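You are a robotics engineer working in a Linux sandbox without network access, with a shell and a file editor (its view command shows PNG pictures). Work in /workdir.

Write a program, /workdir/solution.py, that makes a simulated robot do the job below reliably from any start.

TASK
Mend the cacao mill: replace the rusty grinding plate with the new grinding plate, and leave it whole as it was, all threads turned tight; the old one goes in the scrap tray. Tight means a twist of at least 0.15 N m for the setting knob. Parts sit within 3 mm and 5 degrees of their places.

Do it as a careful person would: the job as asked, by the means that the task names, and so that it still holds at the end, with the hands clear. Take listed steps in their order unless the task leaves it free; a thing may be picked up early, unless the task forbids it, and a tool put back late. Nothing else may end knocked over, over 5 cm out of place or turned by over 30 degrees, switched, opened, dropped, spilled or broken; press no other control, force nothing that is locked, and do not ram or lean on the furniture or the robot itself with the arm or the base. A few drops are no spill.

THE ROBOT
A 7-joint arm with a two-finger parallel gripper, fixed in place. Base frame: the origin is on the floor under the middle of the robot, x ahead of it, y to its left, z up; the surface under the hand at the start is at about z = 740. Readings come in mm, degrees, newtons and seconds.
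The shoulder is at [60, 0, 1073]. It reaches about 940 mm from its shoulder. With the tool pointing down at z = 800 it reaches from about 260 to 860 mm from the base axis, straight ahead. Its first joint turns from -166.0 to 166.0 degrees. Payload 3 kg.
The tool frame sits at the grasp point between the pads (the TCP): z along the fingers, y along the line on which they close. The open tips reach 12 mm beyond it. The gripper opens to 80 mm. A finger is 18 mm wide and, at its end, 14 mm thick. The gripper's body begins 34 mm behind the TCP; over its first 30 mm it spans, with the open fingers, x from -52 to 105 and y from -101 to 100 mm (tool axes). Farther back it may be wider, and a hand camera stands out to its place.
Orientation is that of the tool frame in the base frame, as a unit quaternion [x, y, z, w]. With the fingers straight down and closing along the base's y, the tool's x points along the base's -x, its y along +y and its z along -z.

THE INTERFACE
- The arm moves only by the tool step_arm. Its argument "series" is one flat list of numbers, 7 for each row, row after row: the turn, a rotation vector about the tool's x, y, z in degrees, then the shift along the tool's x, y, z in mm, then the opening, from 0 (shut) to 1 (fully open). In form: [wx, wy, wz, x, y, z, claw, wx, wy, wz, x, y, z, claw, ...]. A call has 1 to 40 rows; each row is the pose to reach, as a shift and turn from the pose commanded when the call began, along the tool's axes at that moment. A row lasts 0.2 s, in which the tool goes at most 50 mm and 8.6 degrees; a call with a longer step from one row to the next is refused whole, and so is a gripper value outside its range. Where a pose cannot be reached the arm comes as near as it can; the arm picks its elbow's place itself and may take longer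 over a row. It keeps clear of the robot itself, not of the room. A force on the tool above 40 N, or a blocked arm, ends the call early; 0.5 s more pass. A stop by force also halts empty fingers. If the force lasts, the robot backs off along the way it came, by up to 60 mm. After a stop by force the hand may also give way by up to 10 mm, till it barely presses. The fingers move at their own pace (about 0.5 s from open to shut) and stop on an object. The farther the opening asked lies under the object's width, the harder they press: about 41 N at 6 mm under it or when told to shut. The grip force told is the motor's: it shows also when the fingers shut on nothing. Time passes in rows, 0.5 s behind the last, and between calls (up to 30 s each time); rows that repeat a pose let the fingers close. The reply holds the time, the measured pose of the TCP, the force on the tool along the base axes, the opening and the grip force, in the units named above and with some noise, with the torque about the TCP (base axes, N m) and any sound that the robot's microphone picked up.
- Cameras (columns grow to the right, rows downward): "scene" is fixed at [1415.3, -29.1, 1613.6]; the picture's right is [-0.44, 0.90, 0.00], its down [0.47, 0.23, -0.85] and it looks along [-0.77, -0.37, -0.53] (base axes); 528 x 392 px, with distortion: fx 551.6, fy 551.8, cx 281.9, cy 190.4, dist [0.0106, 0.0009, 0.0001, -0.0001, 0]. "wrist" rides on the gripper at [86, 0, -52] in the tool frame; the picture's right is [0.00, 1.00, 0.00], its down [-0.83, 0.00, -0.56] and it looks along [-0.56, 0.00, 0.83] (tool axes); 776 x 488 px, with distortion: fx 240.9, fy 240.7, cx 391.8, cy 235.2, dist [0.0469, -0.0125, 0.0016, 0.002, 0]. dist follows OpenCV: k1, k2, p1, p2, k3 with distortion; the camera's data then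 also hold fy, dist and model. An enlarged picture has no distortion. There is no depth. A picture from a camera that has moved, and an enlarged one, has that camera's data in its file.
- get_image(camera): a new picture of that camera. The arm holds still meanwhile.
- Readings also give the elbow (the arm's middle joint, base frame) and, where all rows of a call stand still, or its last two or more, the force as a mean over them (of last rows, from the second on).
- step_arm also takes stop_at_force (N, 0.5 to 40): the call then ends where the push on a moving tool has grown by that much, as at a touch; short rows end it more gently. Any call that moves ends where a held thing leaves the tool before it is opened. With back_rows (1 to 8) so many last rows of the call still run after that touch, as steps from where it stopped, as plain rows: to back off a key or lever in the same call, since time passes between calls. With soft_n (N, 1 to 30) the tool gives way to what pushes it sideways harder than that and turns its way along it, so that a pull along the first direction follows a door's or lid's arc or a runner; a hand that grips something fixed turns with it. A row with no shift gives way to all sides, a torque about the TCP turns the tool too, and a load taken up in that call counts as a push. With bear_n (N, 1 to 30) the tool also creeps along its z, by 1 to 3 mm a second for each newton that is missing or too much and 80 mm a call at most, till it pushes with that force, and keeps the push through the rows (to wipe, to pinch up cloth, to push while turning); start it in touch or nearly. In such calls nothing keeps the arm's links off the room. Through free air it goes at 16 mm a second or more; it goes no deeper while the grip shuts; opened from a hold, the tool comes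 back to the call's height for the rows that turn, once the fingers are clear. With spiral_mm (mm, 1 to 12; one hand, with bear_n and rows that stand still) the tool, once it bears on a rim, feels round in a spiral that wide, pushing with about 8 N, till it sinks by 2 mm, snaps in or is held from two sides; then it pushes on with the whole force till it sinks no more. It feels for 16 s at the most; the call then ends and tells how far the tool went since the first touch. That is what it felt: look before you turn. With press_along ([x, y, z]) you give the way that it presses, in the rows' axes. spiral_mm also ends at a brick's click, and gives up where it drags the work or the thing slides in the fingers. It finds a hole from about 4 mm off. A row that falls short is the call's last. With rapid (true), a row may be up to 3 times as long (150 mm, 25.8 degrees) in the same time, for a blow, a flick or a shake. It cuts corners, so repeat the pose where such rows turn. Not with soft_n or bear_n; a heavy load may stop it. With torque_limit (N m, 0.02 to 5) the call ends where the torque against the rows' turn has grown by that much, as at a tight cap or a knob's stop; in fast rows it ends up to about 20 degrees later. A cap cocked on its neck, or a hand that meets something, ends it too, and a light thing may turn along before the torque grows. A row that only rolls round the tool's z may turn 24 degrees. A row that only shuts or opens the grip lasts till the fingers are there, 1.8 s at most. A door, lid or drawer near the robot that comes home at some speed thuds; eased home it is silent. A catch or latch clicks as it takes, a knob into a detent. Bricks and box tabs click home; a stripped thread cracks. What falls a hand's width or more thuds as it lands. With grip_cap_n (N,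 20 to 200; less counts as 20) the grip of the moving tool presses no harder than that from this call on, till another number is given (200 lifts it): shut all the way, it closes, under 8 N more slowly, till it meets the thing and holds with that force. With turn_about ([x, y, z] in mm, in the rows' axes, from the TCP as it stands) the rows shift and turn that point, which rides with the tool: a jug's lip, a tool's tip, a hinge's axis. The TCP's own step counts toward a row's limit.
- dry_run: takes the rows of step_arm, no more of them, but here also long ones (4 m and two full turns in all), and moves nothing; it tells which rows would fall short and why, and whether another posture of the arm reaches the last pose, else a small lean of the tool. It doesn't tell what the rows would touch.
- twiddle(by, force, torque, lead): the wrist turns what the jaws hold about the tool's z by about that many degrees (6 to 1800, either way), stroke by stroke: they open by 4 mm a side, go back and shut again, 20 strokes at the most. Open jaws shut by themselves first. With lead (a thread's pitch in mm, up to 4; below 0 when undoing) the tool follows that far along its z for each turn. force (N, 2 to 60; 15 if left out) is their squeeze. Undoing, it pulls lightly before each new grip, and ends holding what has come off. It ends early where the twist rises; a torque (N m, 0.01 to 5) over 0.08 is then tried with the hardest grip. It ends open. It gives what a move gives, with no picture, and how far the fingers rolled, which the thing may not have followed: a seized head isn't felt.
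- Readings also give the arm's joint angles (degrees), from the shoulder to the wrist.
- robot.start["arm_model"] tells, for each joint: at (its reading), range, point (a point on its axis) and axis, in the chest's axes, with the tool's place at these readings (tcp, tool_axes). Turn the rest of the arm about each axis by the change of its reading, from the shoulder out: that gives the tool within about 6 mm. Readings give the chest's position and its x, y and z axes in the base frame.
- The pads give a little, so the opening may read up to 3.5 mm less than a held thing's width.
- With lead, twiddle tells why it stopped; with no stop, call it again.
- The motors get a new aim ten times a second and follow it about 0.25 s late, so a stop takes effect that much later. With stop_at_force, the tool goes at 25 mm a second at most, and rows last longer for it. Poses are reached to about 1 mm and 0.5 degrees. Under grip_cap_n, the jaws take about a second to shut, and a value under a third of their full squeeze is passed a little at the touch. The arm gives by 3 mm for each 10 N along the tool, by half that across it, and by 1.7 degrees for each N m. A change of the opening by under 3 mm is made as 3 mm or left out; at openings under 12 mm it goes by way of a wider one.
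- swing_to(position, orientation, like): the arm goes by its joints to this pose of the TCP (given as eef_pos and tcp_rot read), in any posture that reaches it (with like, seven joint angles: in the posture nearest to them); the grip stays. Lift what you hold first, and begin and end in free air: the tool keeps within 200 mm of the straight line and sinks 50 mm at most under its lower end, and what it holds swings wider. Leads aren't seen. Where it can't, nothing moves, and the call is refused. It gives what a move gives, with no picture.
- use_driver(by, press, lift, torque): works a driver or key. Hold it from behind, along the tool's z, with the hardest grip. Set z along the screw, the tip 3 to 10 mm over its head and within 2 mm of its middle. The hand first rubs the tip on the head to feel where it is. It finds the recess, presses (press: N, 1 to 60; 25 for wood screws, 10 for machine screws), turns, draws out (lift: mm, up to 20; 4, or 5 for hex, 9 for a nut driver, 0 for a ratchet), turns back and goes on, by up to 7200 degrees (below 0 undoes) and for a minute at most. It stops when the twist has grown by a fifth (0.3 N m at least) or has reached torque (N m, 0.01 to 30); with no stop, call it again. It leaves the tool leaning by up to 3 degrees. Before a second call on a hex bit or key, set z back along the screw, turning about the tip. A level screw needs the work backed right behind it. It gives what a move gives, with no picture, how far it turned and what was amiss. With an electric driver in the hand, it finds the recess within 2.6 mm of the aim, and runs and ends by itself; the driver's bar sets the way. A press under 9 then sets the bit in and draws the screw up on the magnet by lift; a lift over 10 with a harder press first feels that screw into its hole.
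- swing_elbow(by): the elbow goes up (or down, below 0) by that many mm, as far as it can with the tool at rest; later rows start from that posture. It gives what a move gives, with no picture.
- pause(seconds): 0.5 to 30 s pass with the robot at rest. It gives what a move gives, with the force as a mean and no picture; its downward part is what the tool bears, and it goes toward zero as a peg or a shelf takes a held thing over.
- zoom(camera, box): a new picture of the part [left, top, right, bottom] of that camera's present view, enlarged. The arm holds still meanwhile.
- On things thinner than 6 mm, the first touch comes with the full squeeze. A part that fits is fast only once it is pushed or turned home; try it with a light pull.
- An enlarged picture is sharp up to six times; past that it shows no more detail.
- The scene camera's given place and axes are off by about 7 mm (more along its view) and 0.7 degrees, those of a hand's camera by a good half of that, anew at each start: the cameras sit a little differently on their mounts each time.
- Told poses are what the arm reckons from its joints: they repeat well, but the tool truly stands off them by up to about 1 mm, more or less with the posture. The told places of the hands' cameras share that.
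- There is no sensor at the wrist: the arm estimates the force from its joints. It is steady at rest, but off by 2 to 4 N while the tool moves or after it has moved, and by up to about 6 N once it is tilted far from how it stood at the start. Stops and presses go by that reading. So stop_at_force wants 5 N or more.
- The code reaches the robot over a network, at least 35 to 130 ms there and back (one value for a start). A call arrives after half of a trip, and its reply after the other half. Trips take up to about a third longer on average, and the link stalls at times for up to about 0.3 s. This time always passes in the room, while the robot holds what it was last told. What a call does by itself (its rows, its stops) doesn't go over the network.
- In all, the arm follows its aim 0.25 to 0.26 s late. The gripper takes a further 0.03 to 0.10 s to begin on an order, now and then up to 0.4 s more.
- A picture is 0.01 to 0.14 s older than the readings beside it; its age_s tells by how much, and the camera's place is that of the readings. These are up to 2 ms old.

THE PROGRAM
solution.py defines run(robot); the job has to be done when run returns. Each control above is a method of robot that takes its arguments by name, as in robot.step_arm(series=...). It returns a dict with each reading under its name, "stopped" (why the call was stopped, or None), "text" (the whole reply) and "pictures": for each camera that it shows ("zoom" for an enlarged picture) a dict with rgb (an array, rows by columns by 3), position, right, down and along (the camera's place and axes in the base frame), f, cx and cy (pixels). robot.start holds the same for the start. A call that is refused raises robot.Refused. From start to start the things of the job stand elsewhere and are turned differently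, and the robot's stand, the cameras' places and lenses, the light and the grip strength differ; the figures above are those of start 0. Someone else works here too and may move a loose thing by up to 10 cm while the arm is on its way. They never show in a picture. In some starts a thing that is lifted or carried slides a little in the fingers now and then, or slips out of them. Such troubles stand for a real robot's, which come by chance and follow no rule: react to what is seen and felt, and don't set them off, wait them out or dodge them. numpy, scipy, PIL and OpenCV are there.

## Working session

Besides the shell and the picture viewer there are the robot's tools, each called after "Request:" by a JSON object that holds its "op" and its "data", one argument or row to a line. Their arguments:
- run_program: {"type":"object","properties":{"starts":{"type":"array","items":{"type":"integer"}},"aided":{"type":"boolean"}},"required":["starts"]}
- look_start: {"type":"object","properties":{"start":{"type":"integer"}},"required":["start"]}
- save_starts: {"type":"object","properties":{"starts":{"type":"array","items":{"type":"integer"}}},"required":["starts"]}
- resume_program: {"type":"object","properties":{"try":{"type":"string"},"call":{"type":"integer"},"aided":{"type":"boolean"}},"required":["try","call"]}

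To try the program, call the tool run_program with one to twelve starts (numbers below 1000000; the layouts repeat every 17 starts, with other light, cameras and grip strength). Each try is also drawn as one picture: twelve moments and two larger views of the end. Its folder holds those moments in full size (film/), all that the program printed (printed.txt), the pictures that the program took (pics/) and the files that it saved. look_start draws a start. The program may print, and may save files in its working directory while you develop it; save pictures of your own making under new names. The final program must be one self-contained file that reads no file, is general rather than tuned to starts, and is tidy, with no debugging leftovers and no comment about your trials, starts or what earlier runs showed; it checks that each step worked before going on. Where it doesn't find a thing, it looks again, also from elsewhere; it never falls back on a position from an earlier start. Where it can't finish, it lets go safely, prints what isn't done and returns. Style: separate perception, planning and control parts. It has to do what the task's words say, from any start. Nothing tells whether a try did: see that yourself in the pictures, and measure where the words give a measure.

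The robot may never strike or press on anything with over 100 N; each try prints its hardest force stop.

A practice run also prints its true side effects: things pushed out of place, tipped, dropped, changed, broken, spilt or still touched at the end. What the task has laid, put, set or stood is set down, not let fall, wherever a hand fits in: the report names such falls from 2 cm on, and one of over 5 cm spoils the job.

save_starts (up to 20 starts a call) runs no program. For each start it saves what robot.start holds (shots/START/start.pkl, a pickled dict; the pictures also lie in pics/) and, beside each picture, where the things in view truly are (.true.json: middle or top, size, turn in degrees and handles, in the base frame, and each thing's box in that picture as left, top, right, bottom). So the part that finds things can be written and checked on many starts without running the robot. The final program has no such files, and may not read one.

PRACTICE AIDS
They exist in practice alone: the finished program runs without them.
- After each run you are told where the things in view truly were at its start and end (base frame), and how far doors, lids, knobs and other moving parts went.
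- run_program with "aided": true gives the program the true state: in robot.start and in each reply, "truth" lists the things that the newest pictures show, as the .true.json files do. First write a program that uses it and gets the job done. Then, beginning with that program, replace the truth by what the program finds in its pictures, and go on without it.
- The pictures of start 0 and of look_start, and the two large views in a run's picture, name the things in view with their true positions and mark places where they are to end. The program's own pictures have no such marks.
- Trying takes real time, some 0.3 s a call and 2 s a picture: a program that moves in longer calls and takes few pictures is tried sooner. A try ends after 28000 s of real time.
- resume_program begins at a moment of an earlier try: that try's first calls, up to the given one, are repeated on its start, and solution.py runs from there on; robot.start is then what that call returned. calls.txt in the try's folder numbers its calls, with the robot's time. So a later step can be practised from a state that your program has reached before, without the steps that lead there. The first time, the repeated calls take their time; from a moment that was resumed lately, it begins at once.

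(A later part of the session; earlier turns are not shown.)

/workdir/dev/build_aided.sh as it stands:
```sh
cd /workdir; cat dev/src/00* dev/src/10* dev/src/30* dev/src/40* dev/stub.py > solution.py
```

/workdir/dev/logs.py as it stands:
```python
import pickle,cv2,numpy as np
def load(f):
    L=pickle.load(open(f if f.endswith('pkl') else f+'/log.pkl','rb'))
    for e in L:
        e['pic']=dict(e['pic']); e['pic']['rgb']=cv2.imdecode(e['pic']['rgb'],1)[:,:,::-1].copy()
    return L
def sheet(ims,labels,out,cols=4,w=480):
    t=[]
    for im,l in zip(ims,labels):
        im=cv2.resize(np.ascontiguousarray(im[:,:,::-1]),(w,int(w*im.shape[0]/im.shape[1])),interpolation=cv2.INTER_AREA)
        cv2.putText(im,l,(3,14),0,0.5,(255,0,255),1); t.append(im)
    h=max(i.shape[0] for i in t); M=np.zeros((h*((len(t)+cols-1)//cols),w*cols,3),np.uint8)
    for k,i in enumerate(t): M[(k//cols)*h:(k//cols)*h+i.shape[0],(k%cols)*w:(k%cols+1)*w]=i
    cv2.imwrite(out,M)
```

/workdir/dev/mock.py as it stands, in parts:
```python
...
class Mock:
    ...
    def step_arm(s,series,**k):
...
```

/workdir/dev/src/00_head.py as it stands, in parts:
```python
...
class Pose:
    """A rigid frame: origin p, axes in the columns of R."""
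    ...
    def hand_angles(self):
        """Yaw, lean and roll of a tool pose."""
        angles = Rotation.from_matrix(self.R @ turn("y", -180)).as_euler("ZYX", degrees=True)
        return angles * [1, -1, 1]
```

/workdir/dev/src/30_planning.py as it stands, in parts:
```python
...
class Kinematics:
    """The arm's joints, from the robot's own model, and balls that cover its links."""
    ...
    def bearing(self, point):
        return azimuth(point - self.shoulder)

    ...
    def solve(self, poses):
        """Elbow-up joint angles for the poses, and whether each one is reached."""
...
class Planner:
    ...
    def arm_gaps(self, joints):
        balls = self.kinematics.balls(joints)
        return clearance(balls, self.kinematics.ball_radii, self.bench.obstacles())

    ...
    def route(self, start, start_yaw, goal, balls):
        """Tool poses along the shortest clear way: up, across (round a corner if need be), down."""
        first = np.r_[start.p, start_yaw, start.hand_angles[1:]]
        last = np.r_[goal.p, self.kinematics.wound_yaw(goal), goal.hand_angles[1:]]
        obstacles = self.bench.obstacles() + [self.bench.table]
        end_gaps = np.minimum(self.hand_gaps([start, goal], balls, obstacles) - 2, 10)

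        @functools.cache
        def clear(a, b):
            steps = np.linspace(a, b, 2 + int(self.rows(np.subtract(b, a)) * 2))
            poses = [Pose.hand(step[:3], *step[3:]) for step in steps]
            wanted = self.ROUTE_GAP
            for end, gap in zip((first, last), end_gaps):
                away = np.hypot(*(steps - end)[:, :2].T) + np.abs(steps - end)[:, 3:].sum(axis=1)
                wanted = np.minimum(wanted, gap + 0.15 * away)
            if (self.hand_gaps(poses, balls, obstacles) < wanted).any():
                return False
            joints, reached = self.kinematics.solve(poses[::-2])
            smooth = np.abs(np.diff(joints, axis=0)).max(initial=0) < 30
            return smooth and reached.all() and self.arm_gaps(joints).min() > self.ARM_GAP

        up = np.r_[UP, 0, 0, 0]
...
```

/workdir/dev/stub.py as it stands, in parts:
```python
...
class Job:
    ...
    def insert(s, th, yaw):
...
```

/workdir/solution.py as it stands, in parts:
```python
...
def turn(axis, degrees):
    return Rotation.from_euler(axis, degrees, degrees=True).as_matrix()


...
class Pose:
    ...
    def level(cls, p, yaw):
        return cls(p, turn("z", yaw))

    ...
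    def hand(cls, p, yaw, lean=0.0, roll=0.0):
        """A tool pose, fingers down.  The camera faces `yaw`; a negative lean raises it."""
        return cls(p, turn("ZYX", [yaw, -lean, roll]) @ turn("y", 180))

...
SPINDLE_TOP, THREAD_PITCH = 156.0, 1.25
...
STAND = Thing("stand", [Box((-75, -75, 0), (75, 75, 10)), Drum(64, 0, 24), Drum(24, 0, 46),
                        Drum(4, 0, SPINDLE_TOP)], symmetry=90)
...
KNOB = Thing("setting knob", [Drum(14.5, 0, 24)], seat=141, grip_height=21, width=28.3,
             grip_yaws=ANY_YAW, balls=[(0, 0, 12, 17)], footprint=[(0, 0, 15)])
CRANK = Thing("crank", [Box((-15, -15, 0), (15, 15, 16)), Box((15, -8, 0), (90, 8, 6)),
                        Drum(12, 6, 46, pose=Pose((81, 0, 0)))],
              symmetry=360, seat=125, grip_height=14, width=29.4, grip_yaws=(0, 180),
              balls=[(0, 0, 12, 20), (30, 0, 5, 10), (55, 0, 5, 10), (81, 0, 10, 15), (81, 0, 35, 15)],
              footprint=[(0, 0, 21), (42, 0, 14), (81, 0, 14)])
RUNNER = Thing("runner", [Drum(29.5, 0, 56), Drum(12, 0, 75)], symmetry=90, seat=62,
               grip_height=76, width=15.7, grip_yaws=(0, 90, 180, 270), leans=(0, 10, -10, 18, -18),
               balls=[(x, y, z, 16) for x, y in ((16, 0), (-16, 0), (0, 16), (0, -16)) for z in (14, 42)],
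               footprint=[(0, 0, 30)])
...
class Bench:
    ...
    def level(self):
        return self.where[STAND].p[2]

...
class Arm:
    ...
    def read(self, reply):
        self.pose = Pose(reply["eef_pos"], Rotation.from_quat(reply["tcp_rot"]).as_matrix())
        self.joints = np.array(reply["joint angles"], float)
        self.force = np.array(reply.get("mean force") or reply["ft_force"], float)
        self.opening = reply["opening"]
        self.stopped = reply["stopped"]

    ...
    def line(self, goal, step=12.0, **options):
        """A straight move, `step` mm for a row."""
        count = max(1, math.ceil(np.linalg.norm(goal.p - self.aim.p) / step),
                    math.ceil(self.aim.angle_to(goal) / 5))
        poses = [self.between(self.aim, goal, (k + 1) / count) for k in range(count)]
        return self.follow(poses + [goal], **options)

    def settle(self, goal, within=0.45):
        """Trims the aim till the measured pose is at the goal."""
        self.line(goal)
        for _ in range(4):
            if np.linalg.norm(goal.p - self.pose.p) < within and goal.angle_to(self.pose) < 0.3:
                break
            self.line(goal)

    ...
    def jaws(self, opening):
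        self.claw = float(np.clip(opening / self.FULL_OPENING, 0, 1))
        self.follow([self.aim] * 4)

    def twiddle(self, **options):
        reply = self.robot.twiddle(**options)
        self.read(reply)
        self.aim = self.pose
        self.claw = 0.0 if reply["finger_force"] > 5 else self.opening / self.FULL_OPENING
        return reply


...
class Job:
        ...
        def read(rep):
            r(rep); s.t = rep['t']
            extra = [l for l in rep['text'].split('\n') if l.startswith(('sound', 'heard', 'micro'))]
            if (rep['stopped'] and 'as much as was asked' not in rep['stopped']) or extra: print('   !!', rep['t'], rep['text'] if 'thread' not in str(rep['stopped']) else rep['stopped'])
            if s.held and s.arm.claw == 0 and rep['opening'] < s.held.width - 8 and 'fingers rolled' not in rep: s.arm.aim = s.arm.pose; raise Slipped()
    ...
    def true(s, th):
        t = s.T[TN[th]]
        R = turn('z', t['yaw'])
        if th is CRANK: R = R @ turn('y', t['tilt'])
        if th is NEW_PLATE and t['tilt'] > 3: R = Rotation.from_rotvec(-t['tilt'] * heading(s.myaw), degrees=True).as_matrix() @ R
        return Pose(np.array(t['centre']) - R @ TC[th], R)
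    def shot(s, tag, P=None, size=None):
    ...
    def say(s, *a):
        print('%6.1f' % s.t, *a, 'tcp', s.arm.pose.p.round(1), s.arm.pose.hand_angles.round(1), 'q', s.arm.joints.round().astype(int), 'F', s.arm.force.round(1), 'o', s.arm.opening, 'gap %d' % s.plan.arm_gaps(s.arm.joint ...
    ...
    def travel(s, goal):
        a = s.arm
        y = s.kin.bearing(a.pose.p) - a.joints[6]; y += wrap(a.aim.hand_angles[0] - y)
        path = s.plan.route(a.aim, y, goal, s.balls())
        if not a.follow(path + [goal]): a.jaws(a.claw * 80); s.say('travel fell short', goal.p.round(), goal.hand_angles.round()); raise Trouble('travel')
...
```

View /workdir/runs/011_start1/film.png

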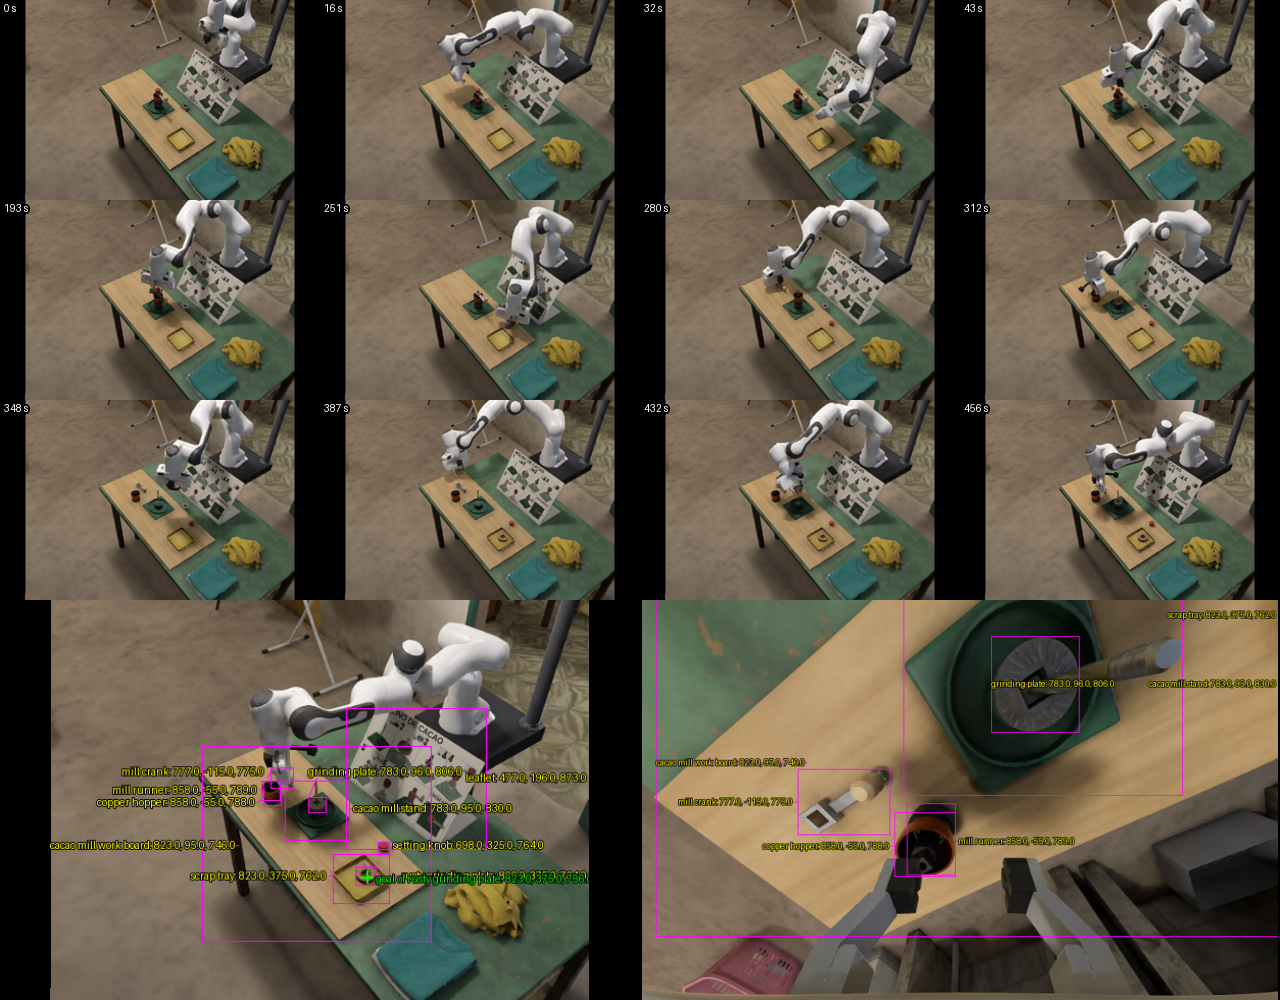

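```bash
cd /workdir; grep -A22 -E "!! 33[56]|!! 38[67]" runs/011_start22/printed.txt | grep -vE "^(chest|joint|elbow|tcp_rot)" | cut -c1-260 | head -50; grep -n "now" runs/011_start22/printed.txt | grep name | cut -c1-220; grep -i twiddle runs/011_start22/calls.txt | cut -c1-200; cat > /tmp/ik.py <<'E'
import sys,glob,pickle; sys.path.insert(0,'/workdir/dev'); sys.path.insert(0,'/workdir')
import numpy as np, solution as S
D=[]
for f in glob.glob('/workdir/runs/01*/log.pkl')+['/workdir/runs/008_start0/log.pkl']:
    last=None
    for e in pickle.load(open(f,'rb')):
        if last is None or np.linalg.norm(e['p']-last)>15: D.append((S.Pose(e['p'],e['R']),e['q'],e['tag'])); last=e['p']
pickle.dump([(d[0].p,d[0].R,d[1],d[2]) for d in D],open('/tmp/post.pkl','wb'))
K=S.Kinematics(pickle.load(open('/workdir/shots/0/start.pkl','rb')))
q,ok=K.solve([d[0] for d in D]); Q=np.array([d[1] for d in D]); print(len(D),ok.mean())
print(np.abs(q-Q).mean(0).round(1),np.percentile(np.abs(q-Q),95,axis=0).round(1))
o=np.argsort(Q[:,6])
for k in o[::9]: print(Q[k].round(),q[k].round(),D[k][0].hand_angles.round(),D[k][2])
E
python /tmp/ik.py
```

```text
   !! 336.2 t: 336.2
eef_pos: [519.4, 652.0, 844.2]
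ft_force: [0.2, 1.0, -0.6]
wrist_torque: [0.18, -0.11, -0.37]
opening: 8.0
finger_force: 37.3
stopped in row 5: the held thing left the tool; the commanded pose is now the measured one
 336.2 SLIPPED rusty plate tcp [519.4 652.  844.2] [-62.4 -42.2  -0.1] q [41 58 12 70 43 46 80] F [ 0.2  1.  -0.6] o 8.0 gap 54
   now {'name': 'rusty grinding plate', 'centre': [519.0, 652.0, 806.0], 'size': [56.0, 56.0, 16.0], 'yaw': -94.0, 'tilt': 0, 'foot_top_z': [798.0, 814.0]}
   now {'name': 'rusty grinding plate', 'centre': [519.0, 652.0, 806.0], 'size': [56.0, 56.0, 16.0], 'yaw': -94.0, 'tilt': 0, 'foot_top_z': [798.0, 814.0]}
cost 0.7
 354.5 gripped rusty plate tcp [519.4 651.8 815.1] [-63.7 -42.2   0.1] q [41 61 13 69 43 43 79] F [-1.9  0.4  2. ] o 55.1 gap 46
       held lifted rusty plate err [ 0.6  0.6 -0.5] yaw 0 tilt 0 0.1
tray cost 5.5 [ 0. 16.  4.] -1
       held over spot rusty plate err [0.5 0.9 0.6] yaw -1 tilt 0 0.3
 370.5 down False 0.0 tcp [492.2 375.9 773.1] [ -0.7 -42.5  -0.3] q [26 51  9 88 16 78 27] F [ 1.8  1.2 -1.5] o 55.1 gap 69
       placed err [0. 2. 0.] 0
--
   !! 387.8 t: 387.8
eef_pos: [653.9, 492.2, 803.9]
ft_force: [0.6, -0.3, -0.4]
wrist_torque: [0.06, 0.08, 0.08]
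opening: 0.0
finger_force: 28.4
stopped in row 5: the held thing left the tool; the commanded pose is now the measured one
 387.8 SLIPPED new plate tcp [653.9 492.2 803.9] [-1.1  0.  -0.2] q [40 61  0 62  0 57 41] F [ 0.6 -0.3 -0.4] o 0.0 gap 134
   now {'name': 'grinding plate', 'centre': [651.0, 492.0, 757.0], 'size': [56.0, 56.0, 16.0], 'yaw': 11.0, 'tilt': 21, 'foot_top_z': [738.0, 776.0]}
   now {'name': 'grinding plate', 'centre': [651.0, 492.0, 757.0], 'size': [56.0, 56.0, 16.0], 'yaw': 11.0, 'tilt': 21, 'foot_top_z': [738.0, 776.0]}
RELAY 3.9825743604360007
 408.2 gripped new plate tcp [653.8 491.6 763.8] [-2.9  0.1 -0.2] q [40 66  0 59  0 55 42] F [ 1.2 -1.3  2.9] o 54.7 gap 86
       held lifted new plate err [-0.5  0.3  0.4] yaw -1 tilt 20 20.1
park cost 4.3 [150.  65.   0.]
       held over spot new plate err [-0.3  0.7 -0.3] yaw 0 tilt 0 0.1
 419.8 down False -0.3 tcp [582.6 503.9 766.7] [87.2 20.1  0.7] q [ 18  56  28  92 -15  24 -43] F [-1.3 -0.9 -2.5] o 54.7 gap 88
       placed err [0. 1. 0.] 0
53:   now {'name': 'rusty grinding plate', 'centre': [519.0, 652.0, 806.0], 'size': [56.0, 56.0, 16.0], 'yaw': -94.0, 'tilt': 0, 'foot_top_z': [798.0, 814.0]}
54:   now {'name': 'rusty grinding plate', 'centre': [519.0, 652.0, 806.0], 'size': [56.0, 56.0, 16.0], 'yaw': -94.0, 'tilt': 0, 'foot_top_z': [798.0, 814.0]}
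78:   now {'name': 'grinding plate', 'centre': [651.0, 492.0, 757.0], 'size': [56.0, 56.0, 16.0], 'yaw': 11.0, 'tilt': 21, 'foot_top_z': [738.0, 776.0]}
79:   now {'name': 'grinding plate', 'centre': [651.0, 492.0, 757.0], 'size': [56.0, 56.0, 16.0], 'yaw': 11.0, 'tilt': 21, 'foot_top_z': [738.0, 776.0]}
27 110.1 s twiddle
28 182.6 s twiddle
29 226.6 s twiddle
322 698.3 s twiddle
324 759.3 s twiddle
326 805.1 s twiddle
286 1.0
[10.5  1.6 15.   0.6 12.7  2.   5.9] [31.4  7.5 39.7  2.2 35.5  8.6 17.5]
[   9.   52.   38.   67.  -31.   71. -194.] [  33.   45.    0.   68.    0.   66. -207.] [-120.   -0.    0.] lifted setting knob
[   6.   64.   31.   62.  -32.   61. -179.] [  24.   59.    0.   64.    0.   56. -192.] [-144.   -0.   -0.] over spot setting knob
[  16.   69.   31.   56.  -35.   52. -167.] [  33.   64.    0.   58.    0.   48. -180.] [-147.  -10.   -0.] hover wide
[  24.   45.   42.   74.  -29.   72. -158.] [  53.   37.    0.   76.    0.   67. -172.] [-135.    0.   -0.] hover wide
[  53.   64.   37.   58.  -35.   68. -139.] [  73.   57.    0.   59.    0.   63. -152.] [-135.   -0.   -0.] over spot wide
[ -45.   42.    6.   85.   -5.   54. -128.] [ -41.   41.   -0.   85.   -0.   54. -131.] [90.  0.  0.] at runner
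[  51.   44.  -20.   70.   15.   68. -104.] [ 38.  42.  -0.  71.  -0.  67. -97.] [135.  -0.   0.] calib
[-20.  52. -14.  67. -35.  57. -84.] [-22.  52. -10.  67. -39.  58. -83.] [ 75. -41.  -0.] hover wide
[ -4.  45.  15.  80. -13.  56. -76.] [  8.  44.  -0.  81.  -0.  56. -82.] [90. -0. -0.] at crank
[ 44.  56. -19.  68. -24.  71. -64.] [ 37.  54.  -8.  67. -33.  74. -60.] [105. -40.   0.] calib
[ 43.  50.  17.  60.  -1.  61. -51.] [ 52.  49.   3.  60.  11.  62. -56.] [105.  15.   0.] calib
[-35.  54.  -4.  64.  11.  54. -43.] [-38.  54.   2.  65.   6.  54. -41.] [-0. 10.  0.] at runner
[ 56.  49.  -4.  58.   9.  66. -39.] [ 53.  49.   1.  57.   5.  66. -38.] [90. 10.  0.] hover runner
[ 58.  62.  -6.  42.   6.  77. -37.] [ 55.  62.   0.  41.   0.  77. -35.] [90.  0. -0.] hover crank
[ 44.  50.  17.  58.  -7.  66. -33.] [ 53.  49.   1.  57.   6.  66. -38.] [90. 10.  1.] hover wide
[ 44.  55.  15.  65.  -8.  54. -31.] [ 53.  54.   2.  64.   5.  53. -37.] [88. 10. -0.] at runner
[ 40.  52.  24.  61. -15.  62. -30.] [ 53.  49.   1.  61.   5.  62. -38.] [90.  9. -1.] spiral runner
[-18.  61.  -9.  55.  14.  55. -29.] [-24.  61.   1.  55.   4.  55. -25.] [-0. 10.  0.] lifted runner
[ 48.  64.  18.  38. -16.  80. -24.] [ 55.  63.  -0.  38.  -0.  79. -28.] [83. -0. -0.] over mill setting knob
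[ 10.  39.   8. 113. -11.  29. -19.] [ 19.  38.  -0. 113.  -0.  29. -26.] [45.  0. -0.] at crank
[35. 23. 12. 83. -5. 75.  3.] [45. 22. -0. 82. -0. 75. -0.] [45.  0. -0.] survey
[26. 45.  9. 90. 17. 81. 28.] [30. 45.  4. 90. 20. 82. 25.] [ -1. -42.   0.] over tray wide
[40. 66. -0. 60.  0. 54. 41.] [40. 66.  0. 60.  0. 54. 41.] [-1. -0.  0.] at new plate
[18. 61.  2. 63. 36. 80. 50.] [15. 61.  8. 63. 31. 78. 52.] [-45. -42.   0.] over tray wide
[15. 47. -6. 75.  5. 59. 53.] [10. 47. -0. 75. -0. 59. 55.] [-45.  -0.  -0.] in runner
[-48.  46. -15.  95.  72.  54.  54.] [-75.  46.  17.  97.  49.  40.  62.] [-165.  -42.    0.] lifted new plate
[-68.  40.   4.  93.  45.  60.  58.] [-72.  40.   9.  93.  41.  59.  59.] [-150.  -40.    0.] calib
[25. 61. 15. 74. 34. 56. 62.] [27. 61. 12. 73. 37. 57. 60.] [-50. -42.  -0.] at new plate
[36. 51. 12. 66. 32. 79. 64.] [38. 50.  8. 66. 35. 80. 63.] [-30. -42.  -0.] hover rusty plate
[-34.  63. -15.  64.  67.  59.  71.] [-51.  63.  14.  66.  40.  48.  78.] [-150.  -42.   -0.] in new plate
[41. 61. 12. 68. 43. 46. 78.] [40. 62. 14. 68. 40. 45. 80.] [-62. -42.  -0.] at rusty plate
[37. 51. 17. 70. 35. 52. 87.] [41. 50. 11. 70. 41. 54. 85.] [-60. -42.   0.] over mill new plate
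```

```bash
cd /workdir; python - <<'E'
p='dev/src/30_planning.py'; s=open(p).read()
s=s.replace("""            return smooth and reached.all() and self.arm_gaps(joints).min() > self.ARM_GAP
""","""            return (smooth and reached.all() and joints[:, 3].min() > least_bend
                    and self.arm_gaps(joints).min() > self.ARM_GAP)
""").replace("""
        @functools.cache""","""        least_bend = min(50, self.kinematics.solve([start, goal])[0][:, 3].min() - 3)

        @functools.cache""")
open(p,'w').write(s)
E
cat > /tmp/exp.py <<'E'

def run(robot):
    s = Job(robot); a = s.arm; b = s.bench
    m = s.T['mill runner']; s.myaw = m['yaw']; M = b.where[STAND] = Pose.level(m['centre'][:2] + [752], m['yaw'])
    for th in (KNOB, CRANK, RUNNER): b.where[th] = s.true(th)
    mid = s.kin.bearing(M.p) + 45
    def at(y, z): return Pose.hand(M.p + [0, 0, z], mid + y)
    def roll(by, **k):
        n = math.ceil(abs(by) / 20); base = a.aim
        ser = [v for i in list(range(n)) + [n - 1] for v in (0, 0, -by * (i + 1) / n, 0, 0, 0, a.claw)]
        rep = robot.step_arm(series=[float(v) for v in ser], **k); a.read(rep)
        a.aim = base @ Pose((0, 0, 0), turn('z', -by)) if not rep['stopped'] and 'soft_n' not in k else a.pose
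        return rep
    def st():
        s.shot('x'); print('     ', [(s.T[n]['centre'], s.T[n]['yaw']) for n in ('setting knob', 'cacao mill stand', 'mill crank')])
    a.claw = 42 / 80; s.travel(at(-80, 162 + 40)); a.line(at(-80, 162)); z = 162
    for k in range(9):
        a.settle(at(-80, z)); s.say('open')
        a.jaws(0); s.say('shut')
        rep = roll(160, **({} if k < 3 else dict(soft_n=3) if k < 6 else dict(torque_limit=0.5))); s.say('rolled', rep['wrist_torque']); z += 0.55
        a.jaws(42); st(); roll(-160)
    a.settle(at(-60, z))
    for k in range(4):
        r = a.twiddle(by=-120, lead=-THREAD_PITCH, force=30); s.say('tw', r['fingers rolled'], r.get('strokes'), r['stopped']); st()
        if r['stopped']: break
        a.settle(at(-60, z)); z += .4
    r = a.twiddle(by=-360, lead=-THREAD_PITCH, force=30); s.say('tw', r['fingers rolled'], r.get('strokes'), r['stopped']); st()
E
sh dev/build_aided.sh; cat /tmp/exp.py >> solution.py
```

```text
(no output)
```

Request:
{"op": "run_program", "data": {
  "starts": [22],
  "aided": true
}}

```text
start 22: the program ran to its end; ended at 226 s after 114 calls; force stops 0; side effects: km nut is still touched; picture: runs/012_start22/film.png
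truly, at the start (base frame, mm): grinding plate middle [650.0, 492.0, 758.0], turned 13.0 degrees; mill runner middle [517.0, 655.0, 851.0], turned -90.0 degrees; copper hopper middle [517.0, 655.0, 850.0], turned -90.0 degrees; mill crank middle [517.0, 615.0, 898.0], turned -90.0 degrees; setting knob middle [517.0, 655.0, 905.0], turned -90.0 degrees; rusty grinding plate middle [517.0, 655.0, 806.0], turned -90.0 degrees; scrap top [477.0, 375.0, 756.0], turned -90.0 degrees; folded teal t-shirt middle [463.0, 82.0, 771.0], turned -89.0 degrees; folded white t-shirt middle [461.0, 85.0, 750.0], turned -91.0 degrees
truly, at the end (base frame, mm): grinding plate middle [650.0, 492.0, 757.0], turned 13.0 degrees; mill runner middle [517.0, 656.0, 851.0], turned -90.0 degrees; copper hopper middle [517.0, 656.0, 850.0], turned -90.0 degrees; mill crank middle [516.0, 615.0, 897.0], turned -90.0 degrees; setting knob middle [518.0, 655.0, 917.0], turned 4.0 degrees; rusty grinding plate middle [517.0, 655.0, 806.0], turned -90.0 degrees; scrap top [477.0, 375.0, 756.0], turned -90.0 degrees; cacao mill stand middle [517.0, 655.0, 830.0], turned -90.0 degrees; cacao mill work board middle [477.0, 655.0, 746.0], turned -90.0 degrees; scrap tray middle [477.0, 375.0, 762.0], turned -90.0 degrees; leaflet middle [838.0, 618.0, 873.0], turned -83.0 degrees
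d [0.11, 0.09, 0.13] tcp [517.8 654.3 917.5] [-179.5   -0.2    0. ] q [  45   65   25   42  -24   77 -119] F [ 1.8 -4.2  1.8] o 26.2 gap 94
      [([517.0, 655.0, 908.0], -65.0), ([517.0, 655.0, 830.0], -90.0), ([516.0, 615.0, 897.0], -90.0)]
  99.7 open tcp [516.8 654.8 918.1] [20.1  0.2  0.2] q [53 62  5 44 -5 74 36] F [-0.5 -0.8  0.1] o 42.6 gap 95
 101.3 shut tcp [517.1 654.3 918.1] [20.1  0.1  0.1] q [53 62  5 44 -5 74 36] F [-0.3 -1.8  0.4] o 28.1 gap 94
 103.7 rolled [-0.02, -0.07, 0.12] tcp [518.9 654.5 918.5] [179.9  -0.3   0.1] q [  45   65   24   42  -23   77 -118] F [5.8 1.7 0.2] o 28.1 gap 96
      [([517.0, 655.0, 909.0], 96.0), ([517.0, 655.0, 830.0], -90.0), ([516.0, 615.0, 897.0], -90.0)]
 112.3 open tcp [517.1 654.9 918.7] [20.1  0.   0.2] q [53 62  5 43 -4 74 36] F [ 0.3 -1.3 -0.1] o 42.2 gap 94
 114.0 shut tcp [517.2 654.5 918.7] [20.   0.   0.2] q [53 62  5 44 -4 74 36] F [ 0.6 -3.1 -0.1] o 27.4 gap 95
 116.4 rolled [-0.08, -0.05, -0.01] tcp [517.6 654.7 918.9] [-179.8   -0.3   -0.1] q [  45   64   24   43  -22   76 -119] F [ 4.   3.5 -0.3] o 26.2 gap 95
      [([517.0, 655.0, 910.0], -110.0), ([517.0, 655.0, 830.0], -90.0), ([516.0, 615.0, 897.0], -90.0)]
 137.3 tw -120.0 2 None tcp [518.5 654.2 918.7] [160.5  -0.2  -0. ] q [  46   64   21   42  -20   76 -100] F [-0.7 -0.4  0.3] o 42.6 gap 96
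      [([517.0, 655.0, 910.0], 3.0), ([517.0, 655.0, 830.0], -90.0), ([516.0, 615.0, 897.0], -90.0)]
 158.2 tw -120.0 2 None tcp [518.5 654.3 919.4] [159.7  -0.    0. ] q [ 46  64  21  42 -20  76 -99] F [-0.6 -0.3 -0.8] o 44.1 gap 96
      [([517.0, 655.0, 910.0], 124.0), ([517.0, 655.0, 830.0], -90.0), ([516.0, 615.0, 897.0], -90.0)]
 174.4 tw -120.0 2 None tcp [517.9 654.4 919.6] [160.5  -0.2   0.1] q [  46   64   21   42  -19   76 -100] F [ 0.3 -0.3 -0.6] o 44.1 gap 96
      [([517.0, 655.0, 911.0], -116.0), ([517.0, 655.0, 830.0], -90.0), ([516.0, 615.0, 897.0], -90.0)]
 195.7 tw -120.0 2 None tcp [518.  654.5 920.2] [160.3  -0.1  -0. ] q [  46   64   21   42  -19   76 -100] F [-0.3 -0.8 -0.6] o 41.4 gap 97
      [([517.0, 655.0, 911.0], 3.0), ([517.0, 655.0, 830.0], -90.0), ([516.0, 615.0, 897.0], -90.0)]
   !! 225.4 it has come off its thread and is still held
 225.4 tw -360.0 3 it has come off its thread and is still held tcp [518.6 654.6 926.1] [-139.8   -0.3    0.1] q [  44   64   26   42  -25   77 -158] F [ 0.3 -1.9 -1.9] o 28.1 gap 102
      [([518.0, 655.0, 917.0], 4.0), ([517.0, 655.0, 830.0], -90.0), ([516.0, 615.0, 897.0], -90.0)]
```

```bash
cd /workdir; cut -c1-175 runs/012_start22/printed.txt
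```

```text
  12.3 open tcp [517.3 654.6 913.6] [20.  -0.  -0.1] q [ 47  64  19  42 -18  76  40] F [-0.2 -0.7  0.2] o 42.2 gap 89
  14.0 shut tcp [517.3 654.1 914.1] [20.  -0.2  0.2] q [ 47  64  20  43 -18  75  40] F [-1.2 -3.3 -0. ] o 26.2 gap 91
  16.4 rolled [0.02, 0.14, -0.01] tcp [518.7 654.2 914.2] [-179.4   -0.     0. ] q [  41   67   35   41  -33   78 -117] F [6.4 1.4 0.2] o 26.2 gap 91
      [([517.0, 655.0, 905.0], 70.0), ([517.0, 655.0, 830.0], -90.0), ([518.0, 615.0, 898.0], -89.0)]
  25.9 open tcp [517.3 654.9 914.4] [20.4 -0.4 -0.1] q [ 49  64  15  42 -13  76  38] F [ 1.1  0.2 -0.9] o 42.2 gap 90
  27.5 shut tcp [517.5 654.3 914.2] [20.4 -0.2 -0.1] q [ 49  64  15  42 -13  76  38] F [ 0.8 -1.6 -0.7] o 28.1 gap 91
  29.9 rolled [0.05, 0.1, 0.04] tcp [518.4 654.4 914.8] [-179.7   -0.3    0.1] q [  42   66   31   42  -29   77 -117] F [ 4.1  1.6 -0.9] o 28.1 gap 92
      [([517.0, 655.0, 906.0], -129.0), ([517.0, 655.0, 830.0], -90.0), ([517.0, 615.0, 897.0], -89.0)]
  39.6 open tcp [516.4 655.3 915.1] [20.3 -0.1  0. ] q [ 50  63  11  42 -10  75  38] F [ 0.2 -0.3 -0.2] o 42.2 gap 91
  41.2 shut tcp [517. 654. 915.] [19.8 -0.2 -0.2] q [ 50  63  11  42 -10  75  38] F [-1.9 -5.2  1. ] o 27.4 gap 92
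  43.6 rolled [0.02, 0.0, 0.01] tcp [518.1 654.7 915.2] [-179.4   -0.2    0.1] q [  43   66   29   42  -27   77 -118] F [ 0.6 -3.6 -0.4] o 26.2 gap 92
      [([517.0, 655.0, 906.0], 25.0), ([517.0, 655.0, 830.0], -90.0), ([517.0, 615.0, 897.0], -90.0)]
  53.1 open tcp [517.  655.9 916.3] [20.  -0.1  0.4] q [ 50  64  13  42 -11  75  38] F [-0.6 -1.5  0.6] o 42.2 gap 92
  54.7 shut tcp [516.8 654.1 915.2] [20.  -0.3  0.2] q [ 50  63  13  43 -12  75  38] F [-2.4 -3.3  1.3] o 28.1 gap 91
  57.4 rolled [0.12, -0.11, 0.01] tcp [519.3 654.6 915.8] [-179.3    0.     0.3] q [  44   67   30   40  -28   78 -118] F [ 0.4 -5.3  0.8] o 28.1 gap 93
      [([517.0, 655.0, 907.0], -174.0), ([517.0, 655.0, 830.0], -90.0), ([517.0, 615.0, 897.0], -90.0)]
  64.8 open tcp [516.9 654.9 915.9] [20.  -0.1  0.1] q [51 63 10 42 -9 75 38] F [0.1 0.3 0. ] o 42.2 gap 93
  66.4 shut tcp [517.  654.3 916.1] [20.  -0.1  0. ] q [51 63 10 43 -9 75 38] F [ 0.3 -1.5  0.3] o 27.4 gap 92
  69.1 rolled [0.06, 0.01, -0.03] tcp [518.  654.3 916.5] [-179.7    0.1   -0.1] q [  44   66   28   41  -26   77 -118] F [ 1.4 -0.2  1.2] o 26.2 gap 92
      [([517.0, 655.0, 907.0], -20.0), ([517.0, 655.0, 830.0], -90.0), ([516.0, 615.0, 897.0], -90.0)]
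  74.3 open tcp [517.1 654.9 916.6] [20.   0.   0.1] q [52 63  8 43 -7 75 37] F [0.2 0.2 0.1] o 42.2 gap 94
  75.9 shut tcp [517.1 654.4 916.5] [19.9 -0.   0. ] q [52 63  8 43 -7 75 37] F [ 0.2 -1.6  0.2] o 28.1 gap 93
  78.7 rolled [-0.28, -0.11, -0.01] tcp [518.6 654.6 917.1] [-179.7   -0.2   -0.1] q [  44   65   27   42  -25   76 -118] F [1.9 3.2 0.7] o 28.1 gap 94
      [([517.0, 655.0, 908.0], 141.0), ([517.0, 655.0, 830.0], -90.0), ([516.0, 615.0, 897.0], -90.0)]
  88.3 open tcp [517.1 655.5 916.9] [19.9 -0.2 -0.2] q [52 64  6 41 -6 76 37] F [ 0.5 -0.1  0.5] o 42.2 gap 93
  90.0 shut tcp [517.5 654.2 917. ] [20.2 -0.3 -0.3] q [52 64  6 41 -6 76 37] F [ 0.2 -2.3  0.6] o 27.4 gap 95
  92.4 rolled [0.11, 0.09, 0.13] tcp [517.8 654.3 917.5] [-179.5   -0.2    0. ] q [  45   65   25   42  -24   77 -119] F [ 1.8 -4.2  1.8] o 26.2 gap 94
      [([517.0, 655.0, 908.0], -65.0), ([517.0, 655.0, 830.0], -90.0), ([516.0, 615.0, 897.0], -90.0)]
  99.7 open tcp [516.8 654.8 918.1] [20.1  0.2  0.2] q [53 62  5 44 -5 74 36] F [-0.5 -0.8  0.1] o 42.6 gap 95
 101.3 shut tcp [517.1 654.3 918.1] [20.1  0.1  0.1] q [53 62  5 44 -5 74 36] F [-0.3 -1.8  0.4] o 28.1 gap 94
 103.7 rolled [-0.02, -0.07, 0.12] tcp [518.9 654.5 918.5] [179.9  -0.3   0.1] q [  45   65   24   42  -23   77 -118] F [5.8 1.7 0.2] o 28.1 gap 96
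      [([517.0, 655.0, 909.0], 96.0), ([517.0, 655.0, 830.0], -90.0), ([516.0, 615.0, 897.0], -90.0)]
 112.3 open tcp [517.1 654.9 918.7] [20.1  0.   0.2] q [53 62  5 43 -4 74 36] F [ 0.3 -1.3 -0.1] o 42.2 gap 94
 114.0 shut tcp [517.2 654.5 918.7] [20.   0.   0.2] q [53 62  5 44 -4 74 36] F [ 0.6 -3.1 -0.1] o 27.4 gap 95
 116.4 rolled [-0.08, -0.05, -0.01] tcp [517.6 654.7 918.9] [-179.8   -0.3   -0.1] q [  45   64   24   43  -22   76 -119] F [ 4.   3.5 -0.3] o 26.2 gap 95
      [([517.0, 655.0, 910.0], -110.0), ([517.0, 655.0, 830.0], -90.0), ([516.0, 615.0, 897.0], -90.0)]
 137.3 tw -120.0 2 None tcp [518.5 654.2 918.7] [160.5  -0.2  -0. ] q [  46   64   21   42  -20   76 -100] F [-0.7 -0.4  0.3] o 42.6 gap 96
      [([517.0, 655.0, 910.0], 3.0), ([517.0, 655.0, 830.0], -90.0), ([516.0, 615.0, 897.0], -90.0)]
 158.2 tw -120.0 2 None tcp [518.5 654.3 919.4] [159.7  -0.    0. ] q [ 46  64  21  42 -20  76 -99] F [-0.6 -0.3 -0.8] o 44.1 gap 96
      [([517.0, 655.0, 910.0], 124.0), ([517.0, 655.0, 830.0], -90.0), ([516.0, 615.0, 897.0], -90.0)]
 174.4 tw -120.0 2 None tcp [517.9 654.4 919.6] [160.5  -0.2   0.1] q [  46   64   21   42  -19   76 -100] F [ 0.3 -0.3 -0.6] o 44.1 gap 96
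      [([517.0, 655.0, 911.0], -116.0), ([517.0, 655.0, 830.0], -90.0), ([516.0, 615.0, 897.0], -90.0)]
 195.7 tw -120.0 2 None tcp [518.  654.5 920.2] [160.3  -0.1  -0. ] q [  46   64   21   42  -19   76 -100] F [-0.3 -0.8 -0.6] o 41.4 gap 97
      [([517.0, 655.0, 911.0], 3.0), ([517.0, 655.0, 830.0], -90.0), ([516.0, 615.0, 897.0], -90.0)]
   !! 225.4 it has come off its thread and is still held
 225.4 tw -360.0 3 it has come off its thread and is still held tcp [518.6 654.6 926.1] [-139.8   -0.3    0.1] q [  44   64   26   42  -25   77 -158] F [ 0.3 -1.9 -1.9] o 28.1
      [([518.0, 655.0, 917.0], 4.0), ([517.0, 655.0, 830.0], -90.0), ([516.0, 615.0, 897.0], -90.0)]
```

```bash
cd /workdir; python - <<'E'
import sys; sys.path.insert(0,'dev')
from logs import *
L=load('runs/011_start22'); print([(k,e['tag']) for k,e in enumerate(L)])
M=load('runs/011_start32'); N=load('runs/011_start1')
def g(L,t,n=0): return [e['pic']['rgb'] for e in L if e['tag']==t][n]
sheet([g(L,'hover new plate'),g(L,'at new plate'),g(N,'at new plate'),g(M,'at new plate'),g(M,'at crank',-1),g(M,'at setting knob',-1),g(M,'at runner',-1),g(L,'hover runner',-1),g(N,'left crank')],['']*9,'/tmp/a.png',3,660)
E
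```

```text
[(0, 'survey'), (1, 'calib'), (2, 'calibzoom'), (3, 'calib'), (4, 'calibzoom'), (5, 'calib'), (6, 'calibzoom'), (7, 'calib'), (8, 'calibzoom'), (9, 'fingers'), (10, 'hover wide'), (11, 'hover setting knob'), (12, 'at setting knob'), (13, 'off'), (14, 'lifted setting knob'), (15, 'over spot wide'), (16, 'over spot setting knob'), (17, 'left setting knob'), (18, 'hover wide'), (19, 'hover crank'), (20, 'hover wide'), (21, 'hover crank'), (22, 'at crank'), (23, 'gripped crank'), (24, 'lifted crank'), (25, 'over spot wide'), (26, 'over spot crank'), (27, 'left crank'), (28, 'hover wide'), (29, 'hover runner'), (30, 'hover wide'), (31, 'hover runner'), (32, 'at runner'), (33, 'gripped runner'), (34, 'lifted runner'), (35, 'over spot wide'), (36, 'over spot runner'), (37, 'left runner'), (38, 'hover wide'), (39, 'hover rusty plate'), (40, 'hover wide'), (41, 'hover rusty plate'), (42, 'at rusty plate'), (43, 'gripped rusty plate'), (44, 'slipped'), (45, 'fallen wide'), (46, 'fallen'), (47, 'hover wide'), (48, 'hover rusty plate'), (49, 'at rusty plate'), (50, 'gripped rusty plate'), (51, 'lifted rusty plate'), (52, 'tray wide'), (53, 'over tray wide'), (54, 'over spot wide'), (55, 'over spot rusty plate'), (56, 'left rusty plate'), (57, 'hover wide'), (58, 'hover new plate'), (59, 'at new plate'), (60, 'gripped new plate'), (61, 'slipped'), (62, 'fallen wide'), (63, 'fallen'), (64, 'hover wide'), (65, 'hover new plate'), (66, 'at new plate'), (67, 'gripped new plate'), (68, 'lifted new plate'), (69, 'over spot wide'), (70, 'over spot new plate'), (71, 'left new plate'), (72, 'hover wide'), (73, 'hover new plate'), (74, 'at new plate'), (75, 'gripped new plate'), (76, 'lifted new plate'), (77, 'over mill new plate'), (78, 'over mill wide'), (79, 'in new plate'), (80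, 'spiral new plate'), (81, 'spiral new plate'), (82, 'seated new plate'), (83, 'hover wide'), (84, 'hover runner'), (85, 'at runner'), (86, 'gripped runner'), (87, 'lifted runner'), (88, 'over mill runner'), (89, 'over mill wide'), (90, 'in runner'), (91, 'spiral runner'), (92, 'spiral runner'), (93, 'seated runner'), (94, 'hover wide'), (95, 'hover crank'), (96, 'at crank'), (97, 'gripped crank'), (98, 'lifted crank'), (99, 'over mill crank'), (100, 'over mill wide'), (101, 'in crank'), (102, 'spiral crank'), (103, 'spiral crank'), (104, 'seated crank'), (105, 'hover wide'), (106, 'hover setting knob'), (107, 'at setting knob'), (108, 'gripped setting knob'), (109, 'lifted setting knob'), (110, 'over mill setting knob'), (111, 'over mill wide'), (112, 'in setting knob'), (113, 'spiral setting knob'), (114, 'screwed'), (115, 'screwed'), (116, 'screwed'), (117, 'seated setting knob')]
```

View /tmp/a.png

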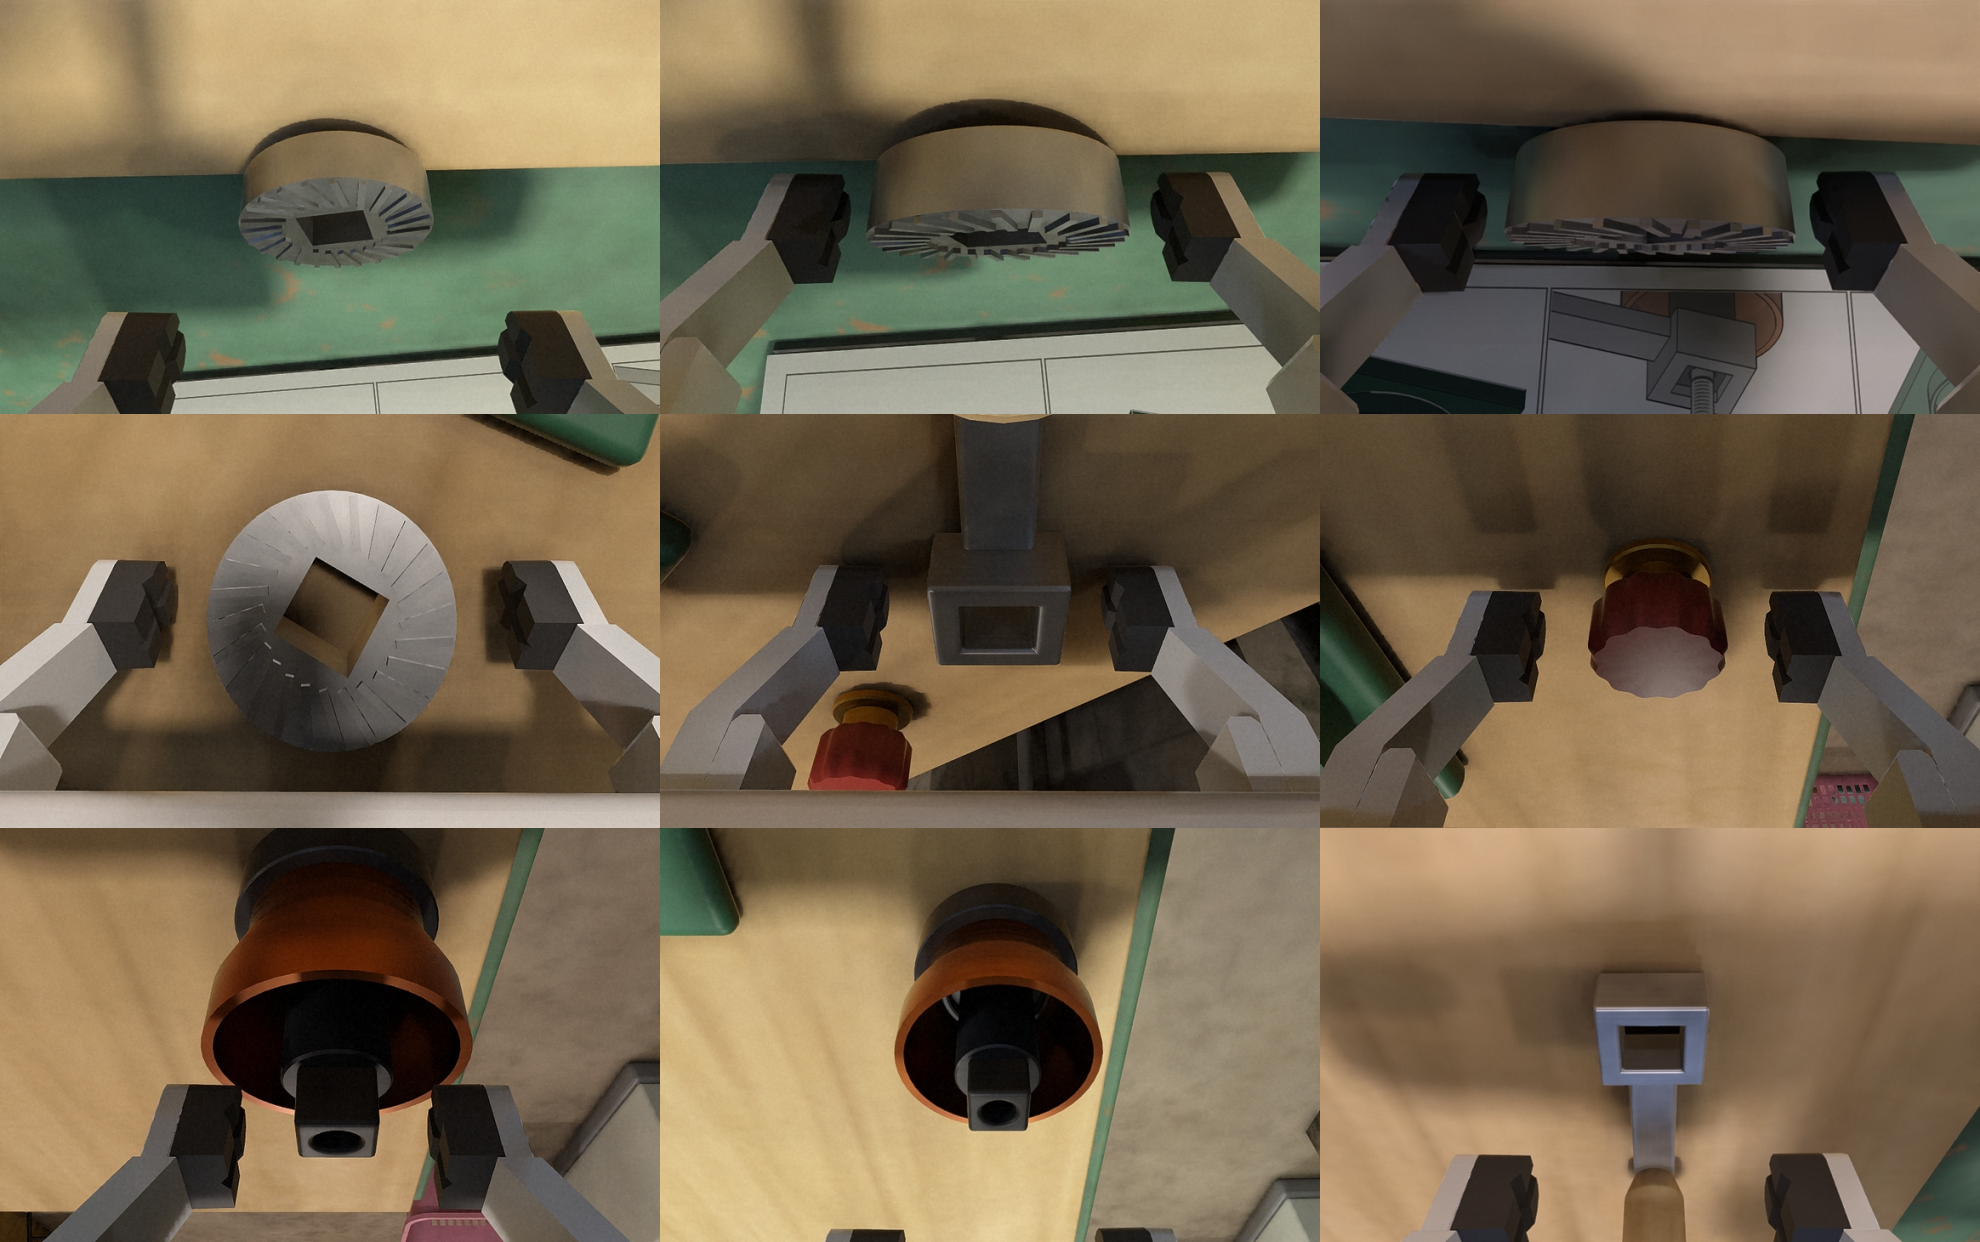

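```bash
cd /workdir; python - <<'E'
import sys; sys.path.insert(0,'dev')
from logs import *
L=load('runs/011_start22'); M=load('runs/011_start32'); N=load('runs/011_start1'); O=load('runs/011_start24')
def g(L,t,n=0): return [e['pic']['rgb'] for e in L if e['tag']==t][n]
sheet([g(L,'calibzoom',0),g(M,'calibzoom',1),g(N,'calibzoom',0),g(O,'calibzoom',3),g(M,'hover rusty plate'),g(N,'seated new plate')],['']*9,'/tmp/a.png',2,900)
for k in (1,2): print({a:b for a,b in L[k]['pic'].items() if a!='rgb'},L[k]['p'])
E
```

```text
{'position': array([594.8, 517.3, 970.6]), 'right': array([0.8651, 0.5017, 0.0029]), 'down': array([ 0.4993, -0.8605, -0.1008]), 'along': array([-0.0482,  0.0888, -0.9949]), 'f': 240.9, 'cx': 391.8, 'cy': 235.2, 'fy': 240.7, 'dist': array([ 0.0469, -0.0125,  0.0016,  0.002 ,  0.    ]), 'model': 'radial', 'age_s': 0.039} [611.9 490.  875.3]
{'position': array([594.7, 517.4, 970.6]), 'right': array([0.865 , 0.5019, 0.0029]), 'down': array([ 0.4995, -0.8604, -0.1007]), 'along': array([-0.0481,  0.0886, -0.9949]), 'f': 406.8, 'cx': 391.3, 'cy': 386.7, 'age_s': 0.036} [611.9 490.  875.3]
```

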